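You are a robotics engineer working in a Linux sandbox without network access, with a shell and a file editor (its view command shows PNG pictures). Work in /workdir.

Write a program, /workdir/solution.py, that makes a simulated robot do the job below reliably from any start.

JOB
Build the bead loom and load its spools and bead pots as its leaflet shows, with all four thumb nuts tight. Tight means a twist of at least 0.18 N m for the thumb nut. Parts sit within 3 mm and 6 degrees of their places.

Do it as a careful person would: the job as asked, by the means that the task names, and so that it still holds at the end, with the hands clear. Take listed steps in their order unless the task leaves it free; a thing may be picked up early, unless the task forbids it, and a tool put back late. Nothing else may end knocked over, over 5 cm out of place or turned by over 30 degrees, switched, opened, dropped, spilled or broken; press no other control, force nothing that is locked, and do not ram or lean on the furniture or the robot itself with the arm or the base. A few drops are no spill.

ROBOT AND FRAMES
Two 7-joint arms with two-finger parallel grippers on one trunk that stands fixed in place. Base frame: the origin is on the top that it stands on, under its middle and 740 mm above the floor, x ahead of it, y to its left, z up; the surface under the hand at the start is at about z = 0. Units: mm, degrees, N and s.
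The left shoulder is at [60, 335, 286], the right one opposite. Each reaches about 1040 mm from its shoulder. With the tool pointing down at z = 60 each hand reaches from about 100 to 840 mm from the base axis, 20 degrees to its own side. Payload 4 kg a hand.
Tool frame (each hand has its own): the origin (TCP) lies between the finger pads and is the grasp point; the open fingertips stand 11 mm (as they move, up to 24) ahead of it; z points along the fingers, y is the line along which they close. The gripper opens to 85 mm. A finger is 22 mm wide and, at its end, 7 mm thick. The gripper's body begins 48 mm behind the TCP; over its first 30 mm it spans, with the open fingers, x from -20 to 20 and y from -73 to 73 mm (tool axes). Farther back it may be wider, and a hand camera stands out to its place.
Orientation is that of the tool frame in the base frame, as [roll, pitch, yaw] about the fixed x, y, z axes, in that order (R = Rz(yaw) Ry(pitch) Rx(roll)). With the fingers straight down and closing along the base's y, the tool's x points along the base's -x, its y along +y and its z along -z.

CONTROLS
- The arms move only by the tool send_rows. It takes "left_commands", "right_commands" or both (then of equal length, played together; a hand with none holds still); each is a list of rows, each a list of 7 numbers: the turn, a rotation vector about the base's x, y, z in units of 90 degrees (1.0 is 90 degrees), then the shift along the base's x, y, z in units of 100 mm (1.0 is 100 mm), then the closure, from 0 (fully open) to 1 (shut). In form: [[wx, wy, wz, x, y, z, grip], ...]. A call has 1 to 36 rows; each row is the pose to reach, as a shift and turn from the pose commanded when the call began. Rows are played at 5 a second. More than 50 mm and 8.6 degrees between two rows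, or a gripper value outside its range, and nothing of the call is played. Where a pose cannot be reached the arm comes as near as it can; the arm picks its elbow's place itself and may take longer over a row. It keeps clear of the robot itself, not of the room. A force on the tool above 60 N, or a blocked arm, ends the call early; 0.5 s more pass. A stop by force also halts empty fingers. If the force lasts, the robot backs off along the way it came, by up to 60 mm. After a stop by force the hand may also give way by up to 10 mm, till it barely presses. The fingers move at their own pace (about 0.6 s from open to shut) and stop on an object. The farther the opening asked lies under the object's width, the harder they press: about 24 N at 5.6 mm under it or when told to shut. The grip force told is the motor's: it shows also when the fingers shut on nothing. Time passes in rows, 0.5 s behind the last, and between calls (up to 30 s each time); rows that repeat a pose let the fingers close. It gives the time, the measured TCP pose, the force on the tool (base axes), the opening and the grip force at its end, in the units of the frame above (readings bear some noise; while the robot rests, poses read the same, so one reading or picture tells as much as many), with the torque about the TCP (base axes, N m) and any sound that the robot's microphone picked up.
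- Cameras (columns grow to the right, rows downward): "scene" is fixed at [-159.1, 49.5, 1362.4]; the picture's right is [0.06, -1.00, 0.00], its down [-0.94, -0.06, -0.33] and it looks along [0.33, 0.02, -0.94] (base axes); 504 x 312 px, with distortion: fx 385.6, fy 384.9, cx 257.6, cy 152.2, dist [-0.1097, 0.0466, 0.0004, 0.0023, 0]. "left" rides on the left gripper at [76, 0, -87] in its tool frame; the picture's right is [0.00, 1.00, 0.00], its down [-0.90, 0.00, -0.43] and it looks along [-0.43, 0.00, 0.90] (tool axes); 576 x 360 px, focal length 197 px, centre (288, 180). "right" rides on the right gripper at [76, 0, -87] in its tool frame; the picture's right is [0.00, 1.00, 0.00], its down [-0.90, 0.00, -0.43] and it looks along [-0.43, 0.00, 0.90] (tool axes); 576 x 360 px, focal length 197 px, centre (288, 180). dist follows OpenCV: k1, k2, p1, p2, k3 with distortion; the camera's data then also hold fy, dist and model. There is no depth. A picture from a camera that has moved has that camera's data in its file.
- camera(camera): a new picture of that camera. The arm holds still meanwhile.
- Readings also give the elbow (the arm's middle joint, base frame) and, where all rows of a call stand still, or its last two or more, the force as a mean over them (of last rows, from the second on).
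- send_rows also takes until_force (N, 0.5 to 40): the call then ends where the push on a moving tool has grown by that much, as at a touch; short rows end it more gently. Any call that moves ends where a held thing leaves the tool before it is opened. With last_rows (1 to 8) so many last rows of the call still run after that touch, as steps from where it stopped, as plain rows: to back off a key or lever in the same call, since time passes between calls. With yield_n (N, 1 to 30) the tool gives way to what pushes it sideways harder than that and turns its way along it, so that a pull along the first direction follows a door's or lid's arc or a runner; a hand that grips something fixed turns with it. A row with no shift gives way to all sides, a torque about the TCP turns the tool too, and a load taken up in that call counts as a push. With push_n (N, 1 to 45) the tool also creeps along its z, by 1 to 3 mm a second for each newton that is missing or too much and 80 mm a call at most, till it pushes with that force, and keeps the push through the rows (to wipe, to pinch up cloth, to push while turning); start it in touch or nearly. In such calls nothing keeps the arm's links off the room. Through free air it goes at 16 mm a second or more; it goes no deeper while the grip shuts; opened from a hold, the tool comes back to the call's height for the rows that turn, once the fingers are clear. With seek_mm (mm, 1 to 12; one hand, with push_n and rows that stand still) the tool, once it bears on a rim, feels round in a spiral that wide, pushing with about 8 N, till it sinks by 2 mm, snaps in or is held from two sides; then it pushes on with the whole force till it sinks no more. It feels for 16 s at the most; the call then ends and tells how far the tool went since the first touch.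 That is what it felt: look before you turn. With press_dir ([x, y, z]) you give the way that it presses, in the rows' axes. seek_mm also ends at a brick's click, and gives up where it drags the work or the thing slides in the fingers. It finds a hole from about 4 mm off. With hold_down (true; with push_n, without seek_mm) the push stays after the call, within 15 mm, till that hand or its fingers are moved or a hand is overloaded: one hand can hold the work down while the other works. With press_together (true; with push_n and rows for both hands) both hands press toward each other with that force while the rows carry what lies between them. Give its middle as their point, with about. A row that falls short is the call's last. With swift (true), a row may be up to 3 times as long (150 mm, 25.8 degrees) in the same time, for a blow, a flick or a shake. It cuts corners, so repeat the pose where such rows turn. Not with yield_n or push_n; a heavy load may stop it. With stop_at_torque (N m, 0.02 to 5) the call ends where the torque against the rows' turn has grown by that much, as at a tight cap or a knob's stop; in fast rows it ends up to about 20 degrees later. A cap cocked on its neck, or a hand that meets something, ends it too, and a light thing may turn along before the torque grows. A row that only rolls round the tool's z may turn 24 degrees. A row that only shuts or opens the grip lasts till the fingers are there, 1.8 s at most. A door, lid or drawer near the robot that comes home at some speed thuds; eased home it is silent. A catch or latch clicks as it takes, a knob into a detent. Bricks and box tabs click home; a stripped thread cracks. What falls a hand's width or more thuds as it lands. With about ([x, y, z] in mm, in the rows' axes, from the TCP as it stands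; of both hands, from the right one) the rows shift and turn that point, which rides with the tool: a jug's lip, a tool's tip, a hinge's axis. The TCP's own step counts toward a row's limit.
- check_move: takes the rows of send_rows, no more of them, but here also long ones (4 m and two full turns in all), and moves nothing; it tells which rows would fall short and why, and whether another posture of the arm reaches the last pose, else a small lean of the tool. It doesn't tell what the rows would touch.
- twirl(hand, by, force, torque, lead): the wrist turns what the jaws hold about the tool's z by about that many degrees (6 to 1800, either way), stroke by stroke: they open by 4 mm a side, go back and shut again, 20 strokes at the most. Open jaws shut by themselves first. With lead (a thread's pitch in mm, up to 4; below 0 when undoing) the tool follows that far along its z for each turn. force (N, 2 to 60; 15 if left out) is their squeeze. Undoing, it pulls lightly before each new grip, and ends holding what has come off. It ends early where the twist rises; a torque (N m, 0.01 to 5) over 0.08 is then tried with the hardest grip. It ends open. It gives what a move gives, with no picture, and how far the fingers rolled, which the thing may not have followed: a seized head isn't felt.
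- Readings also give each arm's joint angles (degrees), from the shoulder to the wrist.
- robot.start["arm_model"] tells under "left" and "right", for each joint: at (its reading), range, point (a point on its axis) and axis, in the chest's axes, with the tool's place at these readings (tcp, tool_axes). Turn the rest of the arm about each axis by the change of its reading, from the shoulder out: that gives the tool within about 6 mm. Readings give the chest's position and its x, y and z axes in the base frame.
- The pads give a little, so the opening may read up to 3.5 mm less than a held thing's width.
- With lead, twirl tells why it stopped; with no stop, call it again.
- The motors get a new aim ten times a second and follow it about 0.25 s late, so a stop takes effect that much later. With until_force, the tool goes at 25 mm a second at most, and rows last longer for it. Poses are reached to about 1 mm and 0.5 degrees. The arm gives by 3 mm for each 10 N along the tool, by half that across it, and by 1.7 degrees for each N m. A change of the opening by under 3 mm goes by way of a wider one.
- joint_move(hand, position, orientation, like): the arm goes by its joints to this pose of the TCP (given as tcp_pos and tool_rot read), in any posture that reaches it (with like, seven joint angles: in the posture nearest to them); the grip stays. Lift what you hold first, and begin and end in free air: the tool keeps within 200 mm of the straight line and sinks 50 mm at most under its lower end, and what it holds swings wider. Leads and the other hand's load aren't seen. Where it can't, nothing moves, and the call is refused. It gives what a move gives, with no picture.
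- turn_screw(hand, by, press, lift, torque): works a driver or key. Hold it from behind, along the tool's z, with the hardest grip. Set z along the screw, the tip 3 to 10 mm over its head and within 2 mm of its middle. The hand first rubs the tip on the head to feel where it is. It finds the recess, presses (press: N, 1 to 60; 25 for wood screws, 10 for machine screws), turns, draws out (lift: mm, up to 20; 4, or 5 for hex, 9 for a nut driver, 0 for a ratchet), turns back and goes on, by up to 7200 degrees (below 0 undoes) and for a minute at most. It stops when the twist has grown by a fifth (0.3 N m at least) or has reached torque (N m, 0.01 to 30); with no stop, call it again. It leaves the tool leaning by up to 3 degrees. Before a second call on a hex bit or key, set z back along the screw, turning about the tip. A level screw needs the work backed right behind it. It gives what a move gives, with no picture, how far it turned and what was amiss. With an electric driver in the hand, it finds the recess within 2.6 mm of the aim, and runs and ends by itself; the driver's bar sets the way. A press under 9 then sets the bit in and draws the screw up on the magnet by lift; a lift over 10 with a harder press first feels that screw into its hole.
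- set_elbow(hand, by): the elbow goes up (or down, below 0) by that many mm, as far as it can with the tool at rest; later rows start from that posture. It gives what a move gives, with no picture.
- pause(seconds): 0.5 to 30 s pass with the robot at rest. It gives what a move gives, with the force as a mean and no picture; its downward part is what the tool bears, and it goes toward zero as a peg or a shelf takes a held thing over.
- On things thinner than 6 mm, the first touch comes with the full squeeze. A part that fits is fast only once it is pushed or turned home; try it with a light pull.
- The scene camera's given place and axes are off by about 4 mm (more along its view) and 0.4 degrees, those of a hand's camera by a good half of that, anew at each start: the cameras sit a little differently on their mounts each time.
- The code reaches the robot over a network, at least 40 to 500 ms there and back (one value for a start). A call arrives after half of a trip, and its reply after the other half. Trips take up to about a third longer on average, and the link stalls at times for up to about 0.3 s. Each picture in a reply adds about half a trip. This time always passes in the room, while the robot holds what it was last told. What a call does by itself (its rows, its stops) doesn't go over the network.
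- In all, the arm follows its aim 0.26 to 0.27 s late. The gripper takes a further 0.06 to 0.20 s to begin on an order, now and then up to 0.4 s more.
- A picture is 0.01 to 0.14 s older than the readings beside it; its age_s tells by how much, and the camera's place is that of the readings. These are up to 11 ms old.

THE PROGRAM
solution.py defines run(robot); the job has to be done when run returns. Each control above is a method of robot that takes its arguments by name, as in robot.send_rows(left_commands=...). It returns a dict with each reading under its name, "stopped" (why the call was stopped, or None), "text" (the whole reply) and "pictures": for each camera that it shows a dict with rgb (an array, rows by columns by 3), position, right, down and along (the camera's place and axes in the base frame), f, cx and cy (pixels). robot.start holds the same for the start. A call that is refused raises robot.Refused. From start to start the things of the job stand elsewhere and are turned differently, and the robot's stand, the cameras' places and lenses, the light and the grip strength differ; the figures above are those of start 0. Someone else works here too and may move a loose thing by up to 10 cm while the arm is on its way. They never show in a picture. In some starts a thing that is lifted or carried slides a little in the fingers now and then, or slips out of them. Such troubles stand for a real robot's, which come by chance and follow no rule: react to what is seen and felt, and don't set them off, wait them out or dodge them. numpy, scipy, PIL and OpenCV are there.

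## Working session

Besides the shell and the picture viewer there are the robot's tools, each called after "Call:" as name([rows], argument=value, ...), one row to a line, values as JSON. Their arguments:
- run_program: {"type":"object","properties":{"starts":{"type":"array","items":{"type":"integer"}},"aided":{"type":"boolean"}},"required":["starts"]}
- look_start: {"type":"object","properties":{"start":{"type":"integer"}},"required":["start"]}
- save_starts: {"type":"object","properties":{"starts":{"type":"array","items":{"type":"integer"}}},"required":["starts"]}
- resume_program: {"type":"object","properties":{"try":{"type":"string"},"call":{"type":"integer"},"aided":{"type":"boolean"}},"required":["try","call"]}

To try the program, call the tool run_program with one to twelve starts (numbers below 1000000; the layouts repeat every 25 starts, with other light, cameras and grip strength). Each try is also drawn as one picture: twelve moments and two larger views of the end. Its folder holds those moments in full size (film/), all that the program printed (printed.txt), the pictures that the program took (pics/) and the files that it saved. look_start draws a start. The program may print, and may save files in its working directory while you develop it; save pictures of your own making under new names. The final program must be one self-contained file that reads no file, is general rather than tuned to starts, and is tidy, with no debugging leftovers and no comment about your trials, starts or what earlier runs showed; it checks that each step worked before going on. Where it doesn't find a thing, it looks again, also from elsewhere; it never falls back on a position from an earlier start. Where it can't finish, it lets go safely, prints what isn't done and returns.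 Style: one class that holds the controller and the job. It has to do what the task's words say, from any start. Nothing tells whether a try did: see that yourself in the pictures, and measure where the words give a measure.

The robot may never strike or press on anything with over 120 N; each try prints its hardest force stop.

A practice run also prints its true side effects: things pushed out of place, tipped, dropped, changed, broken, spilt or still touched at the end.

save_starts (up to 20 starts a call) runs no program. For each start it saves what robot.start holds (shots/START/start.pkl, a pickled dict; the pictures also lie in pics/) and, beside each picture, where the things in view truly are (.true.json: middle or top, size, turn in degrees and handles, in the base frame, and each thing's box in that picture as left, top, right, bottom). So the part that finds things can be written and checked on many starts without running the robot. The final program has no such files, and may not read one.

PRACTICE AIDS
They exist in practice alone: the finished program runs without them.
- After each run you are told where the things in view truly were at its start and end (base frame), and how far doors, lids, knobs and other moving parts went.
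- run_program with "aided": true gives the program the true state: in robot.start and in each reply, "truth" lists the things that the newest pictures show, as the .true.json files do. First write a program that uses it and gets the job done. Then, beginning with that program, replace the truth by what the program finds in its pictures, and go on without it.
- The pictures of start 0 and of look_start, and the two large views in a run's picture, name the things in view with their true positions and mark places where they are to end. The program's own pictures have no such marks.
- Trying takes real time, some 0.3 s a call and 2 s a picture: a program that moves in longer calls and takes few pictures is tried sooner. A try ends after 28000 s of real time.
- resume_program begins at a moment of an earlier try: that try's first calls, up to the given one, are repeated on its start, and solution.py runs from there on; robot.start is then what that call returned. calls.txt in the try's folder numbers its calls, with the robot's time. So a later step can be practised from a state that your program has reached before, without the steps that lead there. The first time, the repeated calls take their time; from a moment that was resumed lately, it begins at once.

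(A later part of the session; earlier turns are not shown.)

View /workdir/v/a.png

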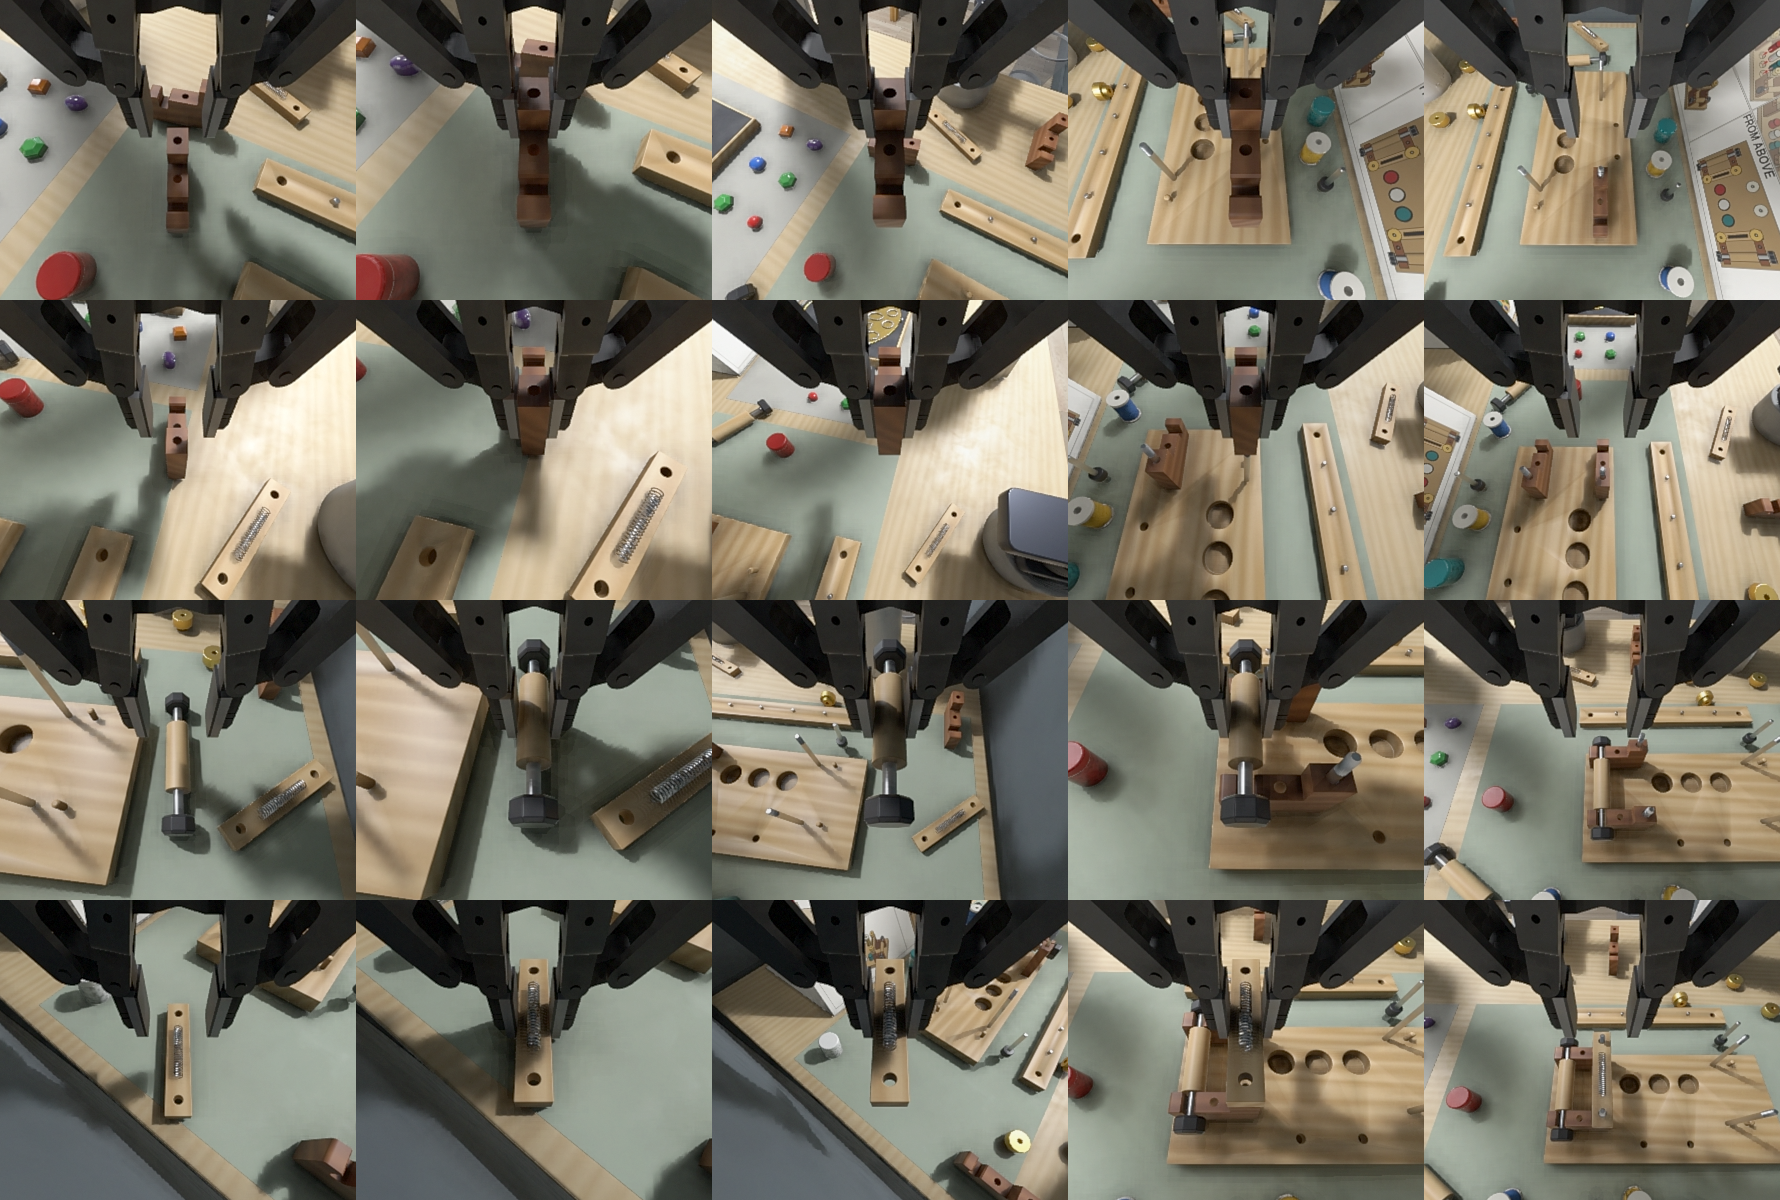

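View /workdir/runs/006_start1/film.png

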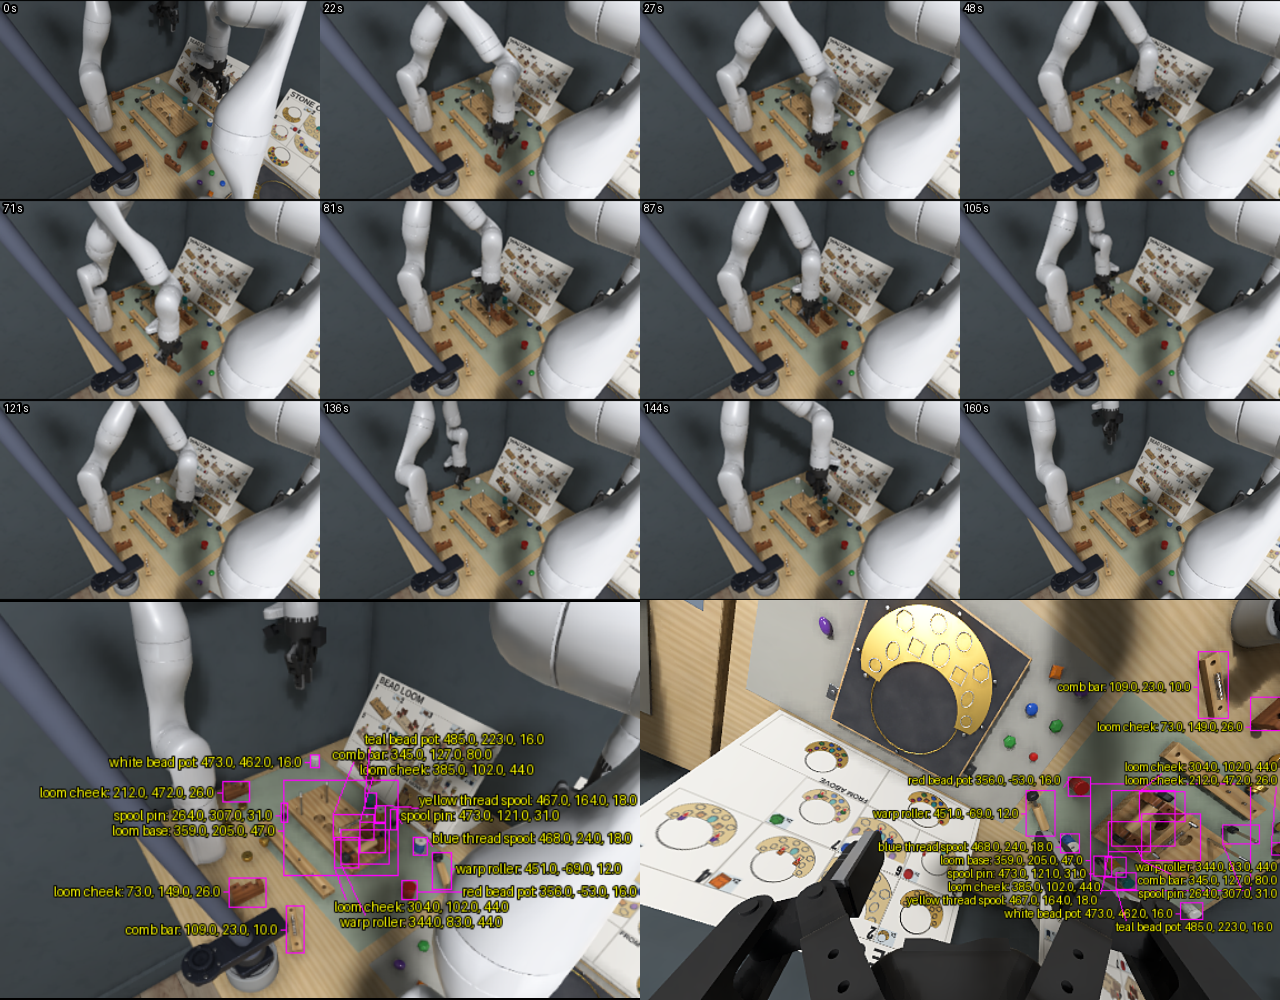

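```bash
cd /workdir; ls -la . dev runs; cat dev/lib0.py dev/kin0.py dev/mech.py dev/e3.py
```

```text
.:
total 40
drwxr-xr-x  8 agent agent 4096 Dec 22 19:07 .
drwxr-xr-x 22 root  root  4096 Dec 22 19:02 ..
drwxr-xr-x  2 agent agent 4096 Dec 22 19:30 dev
drwxr-xr-x  2 agent agent 4096 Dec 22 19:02 pics
drwxr-xr-x  6 agent agent 4096 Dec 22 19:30 runs
drwxr-xr-x 30 agent agent 4096 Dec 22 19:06 shots
-rw-r--r--  1 agent agent 6402 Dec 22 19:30 solution.py
drwxr-xr-x  3 agent agent 4096 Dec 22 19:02 start0
drwxr-xr-x  2 agent agent 4096 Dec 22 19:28 v

dev:
total 56
drwxr-xr-x 2 agent agent 4096 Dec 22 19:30 .
drwxr-xr-x 8 agent agent 4096 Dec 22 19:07 ..
-rw-r--r-- 1 agent agent 1009 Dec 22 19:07 e1.py
-rw-r--r-- 1 agent agent 1818 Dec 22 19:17 e2.py
-rw-r--r-- 1 agent agent 1021 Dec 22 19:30 e3.py
-rw-r--r-- 1 agent agent 1421 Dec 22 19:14 kin0.py
-rw-r--r-- 1 agent agent 1199 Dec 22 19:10 leaf.py
-rw-r--r-- 1 agent agent 1570 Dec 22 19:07 lib0.py
-rw-r--r-- 1 agent agent 6646 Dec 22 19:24 meas.py
-rw-r--r-- 1 agent agent 2390 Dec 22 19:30 mech.py
-rw-r--r-- 1 agent agent  974 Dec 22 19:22 rect.py
-rw-r--r-- 1 agent agent  373 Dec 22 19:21 sheet.py
-rw-r--r-- 1 agent agent  877 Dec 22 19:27 x1.pkl

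runs:
total 24
drwxr-xr-x 6 agent agent 4096 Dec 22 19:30 .
drwxr-xr-x 8 agent agent 4096 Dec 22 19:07 ..
drwxr-xr-x 3 agent agent 4096 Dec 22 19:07 003_start1
drwxr-xr-x 4 agent agent 4096 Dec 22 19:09 004_start0
drwxr-xr-x 4 agent agent 4096 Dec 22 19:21 005_start1
drwxr-xr-x 4 agent agent 4096 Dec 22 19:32 006_start1
import numpy as np, pickle, time
from scipy.spatial.transform import Rotation as Rot
def Rz(a): return Rot.from_euler('z',a,degrees=True).as_matrix()
def Ry(a): return Rot.from_euler('y',a,degrees=True).as_matrix()
def Rx(a): return Rot.from_euler('x',a,degrees=True).as_matrix()
DOWN=np.diag([-1.,1.,-1.])
class X:
    def __init__(s,robot):
        s.r=robot; s.last=robot.start; s.g={'left':0.,'right':0.}; s.log=[]
    def pose(s,h):
        return np.array(s.last[h+'_tcp_pos'],float), Rot.from_euler('xyz',s.last[h+'_tool_rot'],degrees=True).as_matrix()
    def upd(s,o):
        if 'left_tcp_pos' in o: s.last=o
        return o
    def move(s,h,p=None,R=None,g=None,step=45,rstep=8,**kw):
        p0,R0=s.pose(h)
        p=p0 if p is None else np.array(p,float); R=R0 if R is None else R
        if g is not None: s.g[h]=g
        w=Rot.from_matrix(R@R0.T).as_rotvec(degrees=True); d=p-p0
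        n=int(max(1,np.ceil(np.linalg.norm(d)/step),np.ceil(np.linalg.norm(w)/rstep)))
        m=min(n,36)
        rows=[[*(w*i/n/90),*(d*i/n/100),s.g[h]] for i in range(1,m+1)]
        o=s.upd(s.r.send_rows(**{h+'_commands':[[float(v) for v in r] for r in rows]},**kw))
        if o['stopped']: print('STOP',o['stopped'])
        elif m<n: return s.move(h,p,R,g,step,rstep,**kw)
        return o
    def pic(s,c,tag=''):
        o=s.r.camera(camera=c)
        s.log.append(dict(tag=tag,cam=c,pic=o['pictures'][c],last={k:v for k,v in s.last.items() if k!='pictures'},truth=o.get('truth')))
        return o
    def save(s):
        pickle.dump(s.log,open('log.pkl','wb'))
def skew(v):
    v=np.asarray(v,float); z=np.zeros(v.shape[:-1])
    return np.stack([np.stack([z,-v[...,2],v[...,1]],-1),np.stack([v[...,2],z,-v[...,0]],-1),np.stack([-v[...,1],v[...,0],z],-1)],-2)
def fk(m,q,chest):
    q=np.atleast_2d(q); n=len(q)
    R=np.tile(np.eye(3),(n,1,1)); t=np.tile(np.array(chest,float),(n,1))
    pts=[];axs=[]
    for j in range(7):
        a=np.array(m['axis'][j]); a=a/np.linalg.norm(a); p=np.array(m['point'][j]); K=skew(a)
        th=np.radians(q[:,j]-m['at'][j])[:,None,None]
        Q=np.eye(3)+np.sin(th)*K+(1-np.cos(th))*K@K
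        pw=R@p+t; pts.append(pw); axs.append(R@a)
        R=R@Q; t=pw-R@p
    return R@np.array(m['tcp'])+t, R@np.array(m['tool_axes']).T, np.stack(pts,1), np.stack(axs,1)
def ik(m,chest,p,R,q0,iters=40):
    q=np.atleast_2d(np.array(q0,float)).copy(); rng=np.array(m['range']); free=[0,1,3,4,5,6]
    for it in range(iters):
        P,Q,pts,ax=fk(m,q,chest)
        e=np.concatenate([p-P,300*Rot.from_matrix(R@Q.transpose(0,2,1)).as_rotvec()],1)
        J=np.concatenate([np.cross(ax,P[:,None]-pts),300*ax],2).transpose(0,2,1)[:,:,free]
        d=np.linalg.solve(J.transpose(0,2,1)@J+25*np.eye(6),(J.transpose(0,2,1)@e[...,None]))[...,0]
        d=np.degrees(d); d/=np.maximum(1,np.abs(d).max(1,keepdims=True)/25)
        q[:,free]+=d; q[:,6]=(q[:,6]+180)%360-180
        q[:,:6]=np.clip(q[:,:6],rng[:6,0],rng[:6,1])
    return q,np.linalg.norm(e,axis=1)
def T(p=(0,0,0),yaw=0,R=None):
    M=np.eye(4); M[:3,:3]=Rz(yaw) if R is None else R; M[:3,3]=p; return M
def jm(x,h,M,q3=0):
    p=M[:3,3];R=M[:3,:3]
    m=x.r.start['arm_model'][h]; ch=x.r.start['chest position']; sg=1 if h=='left' else -1
    q0=np.array([-sg*np.degrees(np.arctan2(p[1]-335*sg,p[0]-60)),30,q3,100,0,60,0])
    q,e=ik(m,ch,np.array(p,float),R,q0)
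    if e[0]>1: print('unreach',p,e); return False
    o=x.upd(x.r.joint_move(hand=h,position=[float(v) for v in p],orientation=[float(v) for v in Rot.from_matrix(R).as_euler('xyz',degrees=True)],like=[float(v) for v in q[0]]))
    return True
def brief(x,h,tag,o=None):
    o=o or x.last
    extra=[l for l in o['text'].split('\n') if not l.startswith(('left_','right_','chest','clock'))]
    print(tag,o['clock'],o[h+'_tcp_pos'],o[h+'_tool_rot'],'F',o[h+'_wrist_force'],o[h+'_wrist_torque'],'gap',o[h+'_finger_gap'],o[h+'_grasp_force'],'q3',o[h+'_joint angles'][2],o[h+'_joint angles'][6],extra)
def line(x,h,M,g=None,step=20,hold=2,**kw):
    p0,R0=x.pose(h)
    if g is not None: x.g[h]=g
    w=Rot.from_matrix(M[:3,:3]@R0.T).as_rotvec(degrees=True); d=M[:3,3]-p0
    n=int(max(1,np.ceil(np.linalg.norm(d)/step),np.ceil(np.linalg.norm(w)/8)))
    rows=[[float(v) for v in [*(w*min(i,n)/n/90),*(d*min(i,n)/n/100),x.g[h]]] for i in range(1,n+1+hold)]
    return x.upd(x.r.send_rows(**{h+'_commands':rows},**kw))
def err(x,h,M):
    p0,R0=x.pose(h); return (p0-M[:3,3]).round(2), Rot.from_matrix(R0@M[:3,:3].T).as_rotvec(degrees=True).round(2)
def grip(x,h,g,n=2):
    x.g[h]=g; return x.upd(x.r.send_rows(**{h+'_commands':[[0,0,0,0,0,0,g]]*n}))
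def up(M,z): N=M.copy(); N[2,3]+=z; return N
def at(M,z): N=M.copy(); N[2,3]=z; return N
def pick(x,h,G,w):
    jm(x,h,at(G,190)); line(x,h,up(G,50),g=1-(w+16)/85); print(err(x,h,up(G,50))); x.pic(h,'pre')
    line(x,h,G); print(err(x,h,G)); line(x,h,G); print(err(x,h,G)); brief(x,h,'down')
    grip(x,h,1); brief(x,h,'grip'); x.pic(h,'grip'); line(x,h,at(G,190)); brief(x,h,'lift'); x.pic(h,'held')
def place(x,h,G,dz,w,rel=True,off=(0,0)):
    G=G.copy(); G[:2,3]+=off
    jm(x,h,at(G,190)); A=up(G,dz+4)
    line(x,h,A); print(err(x,h,A)); line(x,h,A); print(err(x,h,A)); x.pic(h,'over')
    line(x,h,up(G,-2),step=5,hold=0,until_force=6); brief(x,h,'ins'); print(err(x,h,G))
    if rel:
        grip(x,h,1-(w+12)/85); brief(x,h,'rel'); line(x,h,at(G,190)); x.pic(h,'done')
def run(robot):
    x=X(robot); h='left'; B=T([359,205,0],-90); D=T(R=DOWN); F=T(yaw=180)
    jm(x,'right',T([400,-300,330],R=Rz(30)@DOWN))
    g=T([-24.5,0,44])@F@D
    pick(x,h,T([263,-13.2,0],27.1)@g,16); place(x,h,B@T([102.5,26,18])@g,76,16)
    g=T([-24.5,0,44])@D
    pick(x,h,T([185.7,-45.7,0],-76.4)@g,16); place(x,h,B@T([102.5,-54,18])@g,76,16,off=(0.6,0))
    g=T([0,0,18],90)@D
    pick(x,h,T([331.9,384.6,12],-83.6+180)@g,20); place(x,h,B@T([122,-14,45],180)@g,14,20)
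    g=T([0,0,26],90)@D
    pick(x,h,T([360.7,468,0],38.4+180)@g,20); place(x,h,B@T([78,-14,70],180)@g,24,20)
    jm(x,h,T([400,400,330],R=Rz(-60)@DOWN))
    h='right'; g=T([0,0,28],0)@D
    pick(x,h,T([123.8,245.2,0],90)@g,26); place(x,h,B@T([78,-54,92],180)@g,2,26,rel=False)
    for i in range(6):
        o=x.upd(robot.twirl(hand=h,by=1800,force=15,torque=0.25,lead=1.0)); brief(x,h,'twirl'); 
        x.pic(h,'tw')
        if i==0: print(o.keys())
    line(x,h,up(T(*x.pose(h)[:1],R=x.pose(h)[1]),80),g=0.4); x.pic(h,'end')
    x.save()
```

```bash
cd /workdir; cat dev/meas.py; cat dev/sheet.py; ls shots/1 shots/1/pics; cat runs/006_start1/calls.txt | cut -c1-200 | head -100
```

```text
import pickle,cv2,numpy as np
from scipy.spatial.transform import Rotation as Rot
from scipy.optimize import least_squares
from sheet import sheet
np.set_printoptions(precision=2,suppress=True,linewidth=170)
def T(p=(0,0,0),w=(0,0,0)):
    M=np.eye(4); M[:3,:3]=Rot.from_rotvec(w,degrees=True).as_matrix(); M[:3,3]=p; return M
def ap(M,P): return P@M[:3,:3].T+M[:3,3]
def camT(p):
    M=np.eye(4); R=np.array([p['right'],p['down'],p['along']]).T; M[:3,:3]=Rot.from_matrix(R).as_matrix(); M[:3,3]=p['position']; return M
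def toolT(st,h):
    M=np.eye(4); M[:3,:3]=Rot.from_euler('xyz',st[h+'_tool_rot'],degrees=True).as_matrix(); M[:3,3]=st[h+'_tcp_pos']; return M
def pr(C,P,f=196.6):
    q=(P-C[:3,3])@C[:3,:3]; return f*q[:,:2]/q[:,2:]+[288,180]
# edges: ('seg',a,b,n) ('circ',c,r,n) ('sil',xy,r,z0,z1,n) ; solids: ('box',lo,hi) ('cyl',xy,r,z0,z1)
def edges(E,eye):
    P=[];D=[];I=[]
    for k,e in enumerate(E):
        if e[0]=='seg':
            a,b=np.array(e[1],float),np.array(e[2],float); t=np.linspace(0,1,e[3]+2)[1:-1,None]
            p=a+(b-a)*t; d=np.tile((b-a)/np.linalg.norm(b-a),(len(p),1))
        elif e[0]=='circ':
            t=np.arange(e[3])*2*np.pi/e[3]; p=np.array(e[1])+e[2]*np.c_[np.cos(t),np.sin(t),0*t]; d=np.c_[-np.sin(t),np.cos(t),0*t]
        else:
            v=eye[:2]-e[1]; a=np.arctan2(v[1],v[0]); b=np.arccos(min(1,e[2]/np.linalg.norm(v))); z=np.linspace(e[3],e[4],e[5]+2)[1:-1]
            p=np.vstack([np.c_[0*z+e[1][0]+e[2]*np.cos(a+s*b),0*z+e[1][1]+e[2]*np.sin(a+s*b),z] for s in (1,-1)]); d=np.repeat([[0,0,-1.],[0,0,1]],len(z),0)
        P.append(p);D.append(d);I+= [k]*len(p)
    return np.vstack(P),np.vstack(D),np.array(I)
def visible(S,eye,P,sh=0.12):
    d=P-eye; d=np.where(np.abs(d)<1e-9,1e-9,d); vis=np.ones(len(P),bool)
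    for s in S:
        if s[0]=='box':
            a=(np.array(s[1])+sh-eye)/d; b=(np.array(s[2])-sh-eye)/d; t0=np.minimum(a,b).max(1); t1=np.maximum(a,b).min(1)
        else:
            o=eye[:2]-s[1]; A=(d[:,:2]**2).sum(1); B=d[:,:2]@o; disc=B*B-A*(o@o-(s[2]-sh)**2); r=np.sqrt(np.maximum(disc,0))
            a=(s[3]+sh-eye[2])/d[:,2]; b=(s[4]-sh-eye[2])/d[:,2]
            t0=np.maximum((-B-r)/A,np.minimum(a,b)); t1=np.minimum((-B+r)/A,np.maximum(a,b))
        vis&=~((t0<t1)&(t0<1))
    return vis
def openmask():
    m=np.ones((360,576),'u1')
    pts=np.array([(40,0),(275,265),(370,295),(440,300),(470,345),(525,345),(610,465),(665,465),(675,385),(605,220),(610,130),(720,185),(1010,185),(1120,130),(1125,225),(1055,385),(1070,465),(1115,465),(1210,345),(1260,335),(1295,295),(1360,295),(1450,275),(1700,0)])/3
    cv2.fillPoly(m,[np.round([575,359]-pts).astype('i4')],0); return cv2.erode(m,np.ones((5,5)))
MASK=openmask()
def match(img,uv,n,reach):
    s=np.arange(-reach-1,reach+1.01,0.25); t=np.c_[-n[:,1],n[:,0]]
    prof=0
    for k in (-0.7,0,0.7):
        q=(uv[:,None]+s[None,:,None]*n[:,None]+k*t[:,None]).astype('f4'); prof=prof+cv2.remap(img,q[...,0],q[...,1],cv2.INTER_CUBIC)/3
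    g=np.linalg.norm(prof[:,4:]-prof[:,:-4],axis=2); s=s[2:-2]
    pk=(g[:,1:-1]>g[:,:-2])&(g[:,1:-1]>=g[:,2:])
    sc=np.where(pk,np.minimum(g[:,1:-1],25)*np.exp(-0.7*(s[1:-1]/reach)**2),0); k=sc.argmax(1)+1; i=np.arange(len(k))
    a,b,c=g[i,k-1],g[i,k],g[i,k+1]; off=s[k]+0.25*0.5*(a-c)/np.minimum(a-2*b+c,-1e-6)
    return off,np.where(sc.max(1)>0,b,0)
def bundle(views,items,x0,free,reaches=(5,4,3,2,2,1.5),src='cam',draw=None,prior=None):
    """items: list of (fn(x)->(M,E,S), view idx list); x dict; mounts x['left'], x['right']"""
    x={k:np.array(v,float) for k,v in x0.items()}
    def cam(v,x):
        m=x[v['cam']]
        if src=='cam': return camT(v['pic'])@T(m[:3],m[3:6])
        N=np.eye(4); N[:3,:3]=np.array([[0,1,0],[-0.9027,0,-0.4303],[-0.4303,0,0.9027]]).T; N[:3,3]=[75.7,0,-87]
        return toolT(v['last'],v['cam'])@N@T(m[:3],m[3:6])
    def pp(v,x,P): return pr(cam(v,x),P,x['f'])+x['c']
    def pack(x): return np.concatenate([np.ravel(x[k]) for k in free])
    def unpack(z):
        y=dict(x); i=0
        for k in free: n=x[k].size; y[k]=z[i:i+n].reshape(x[k].shape); i+=n
        return y
    for reach in reaches:
        obs=[]
        for ii,(fn,idx) in enumerate(items):
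            M,E,S=fn(x)
            for j in idx:
                v=views[j]; C=cam(v,x); eye=ap(np.linalg.inv(M),C[None,:3,3])[0]
                P,D,I=edges(E,eye); uv=pp(v,x,ap(M,P)); t=pp(v,x,ap(M,P+0.1*D))-uv; ln=np.linalg.norm(t,axis=1); n=np.c_[t[:,1],-t[:,0]]/ln[:,None]
                ok=visible(S,eye,P)&(uv[:,0]>6)&(uv[:,0]<570)&(uv[:,1]>6)&(uv[:,1]<354)&(((ap(M,P)-C[:3,3])@C[:3,2])>20)
                ok[ok]&=v.get('mask',MASK)[uv[ok,1].astype(int),uv[ok,0].astype(int)]>0
                if ok.sum()<3: continue
                off,g=match(v['pic']['rgb'].astype('f4'),uv[ok],n[ok],reach); w=np.clip((g-3)/12,0,1)
                obs.append((ii,j,ok,uv[ok]+off[:,None]*n[ok],n[ok],w,eye,I[ok]))
        def res(z,split=False):
            y=unpack(z); out=[]; mod=[fn(y) for fn,_ in items]
            for ii,j,ok,tg,n,w,eye,I in obs:
                M,E,S=mod[ii]; out.append(((pp(views[j],y,ap(M,edges(E,eye)[0][ok]))-tg)*n).sum(1)*(1 if split else w))
            return out if split else np.concatenate(out+[0.02*(z-z0)])
        z0=pack(x)
        r=least_squares(res,z0,loss='cauchy',f_scale=reach/5,diff_step=None,max_nfev=8); x=unpack(r.x)
    rs=res(r.x,True)
    allr=np.concatenate([a[o[5]>0.5] for a,o in zip(rs,obs)]); print('median abs',np.median(np.abs(allr)),'n',len(allr))
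    for k in free: print(k,x[k])
    if draw:
        ims=[]
        for (ii,j,ok,tg,n,w,eye,I),a in zip(obs,rs):
            uv=tg+a[:,None]*n; c=(uv.max(0)+uv.min(0))/2; sz=(uv.max(0)-uv.min(0)).max()+16; s=draw[1]/sz
            A=np.array([[s,0,draw[1]/2-s*c[0]],[0,s,draw[1]/2-s*c[1]]])
            im=cv2.warpAffine(np.ascontiguousarray(views[j]['pic']['rgb'][...,::-1]),A,(draw[1],draw[1]),flags=cv2.INTER_CUBIC)
            im=(255*(im/255.)**0.7).astype('u1')
            for u,ww,aa in zip(uv,w,a): cv2.circle(im,tuple(np.round(A@[*u,1]).astype(int)),1,(0,255,0) if ww>0.3 and abs(aa)<0.5 else (0,0,255),-1)
            cv2.putText(im,str(j),(5,20),0,0.6,(255,255,255),2); ims.append(im)
        sheet(ims[:draw[3]],draw[0],draw[2])
    return x,obs,rs
def boxedges(lo,hi,step=5,n=None,bottom=True):
    E=[]
    for ax in range(3):
        o=[i for i in range(3) if i!=ax]
        for i in (lo,hi):
            for j in (lo,hi):
                a=np.array(lo,float); a[o[0]]=i[o[0]]; a[o[1]]=j[o[1]]; b=a.copy(); b[ax]=hi[ax]
                if not bottom and ax!=2 and j is lo: continue
                E.append(('seg',a,b,n[ax]))
    return E
import pickle,cv2,numpy as np,sys
def sheet(ims,out,cols=3):
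    h=max(i.shape[0] for i in ims); w=max(i.shape[1] for i in ims)
    ims=[cv2.copyMakeBorder(i,0,h-i.shape[0],0,w-i.shape[1],cv2.BORDER_CONSTANT) for i in ims]
    while len(ims)%cols: ims.append(np.zeros_like(ims[0]))
    cv2.imwrite(out,np.vstack([np.hstack(ims[i:i+cols]) for i in range(0,len(ims),cols)]))
shots/1:
pics
start.pkl

shots/1/pics:
000_left.json
000_left.png
000_left.true.json
000_right.json
000_right.png
000_right.true.json
000_scene.json
000_scene.png
000_scene.true.json
1 15.4 s joint_move
2 20.0 s joint_move
3 22.2 s send_rows
4 22.4 s camera
5 24.4 s send_rows
6 25.8 s send_rows
7 27.4 s send_rows
8 27.6 s camera
9 30.6 s send_rows
10 30.8 s camera
11 39.4 s joint_move
12 41.1 s send_rows
13 42.7 s send_rows
14 43.0 s camera
15 47.8 s send_rows
16 49.2 s send_rows
17 51.8 s send_rows
18 52.1 s camera
19 64.8 s joint_move
20 67.0 s send_rows
21 67.3 s camera
22 69.2 s send_rows
23 70.6 s send_rows
24 72.2 s send_rows
25 72.5 s camera
26 75.4 s send_rows
27 75.6 s camera
28 79.0 s joint_move
29 80.8 s send_rows
30 82.2 s send_rows
31 82.5 s camera
32 86.8 s send_rows
33 88.4 s send_rows
34 91.0 s send_rows
35 91.3 s camera
36 99.2 s joint_move
37 101.6 s send_rows
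38 101.8 s camera
39 103.8 s send_rows
40 105.1 s send_rows
41 106.7 s send_rows
42 107.0 s camera
43 110.1 s send_rows
44 110.4 s camera
45 113.8 s joint_move
46 116.2 s send_rows
47 117.6 s send_rows
48 117.9 s camera
49 119.6 s send_rows
50 121.0 s send_rows
51 123.6 s send_rows
52 123.9 s camera
53 128.2 s joint_move
54 130.6 s send_rows
55 130.8 s camera
56 132.7 s send_rows
57 134.2 s send_rows
58 135.8 s send_rows
59 136.0 s camera
60 139.2 s send_rows
61 139.4 s camera
62 143.8 s joint_move
63 145.8 s send_rows
64 147.2 s send_rows
65 147.5 s camera
66 149.9 s send_rows
67 151.8 s send_rows
68 154.0 s send_rows
69 154.3 s camera
70 159.1 s joint_move
```

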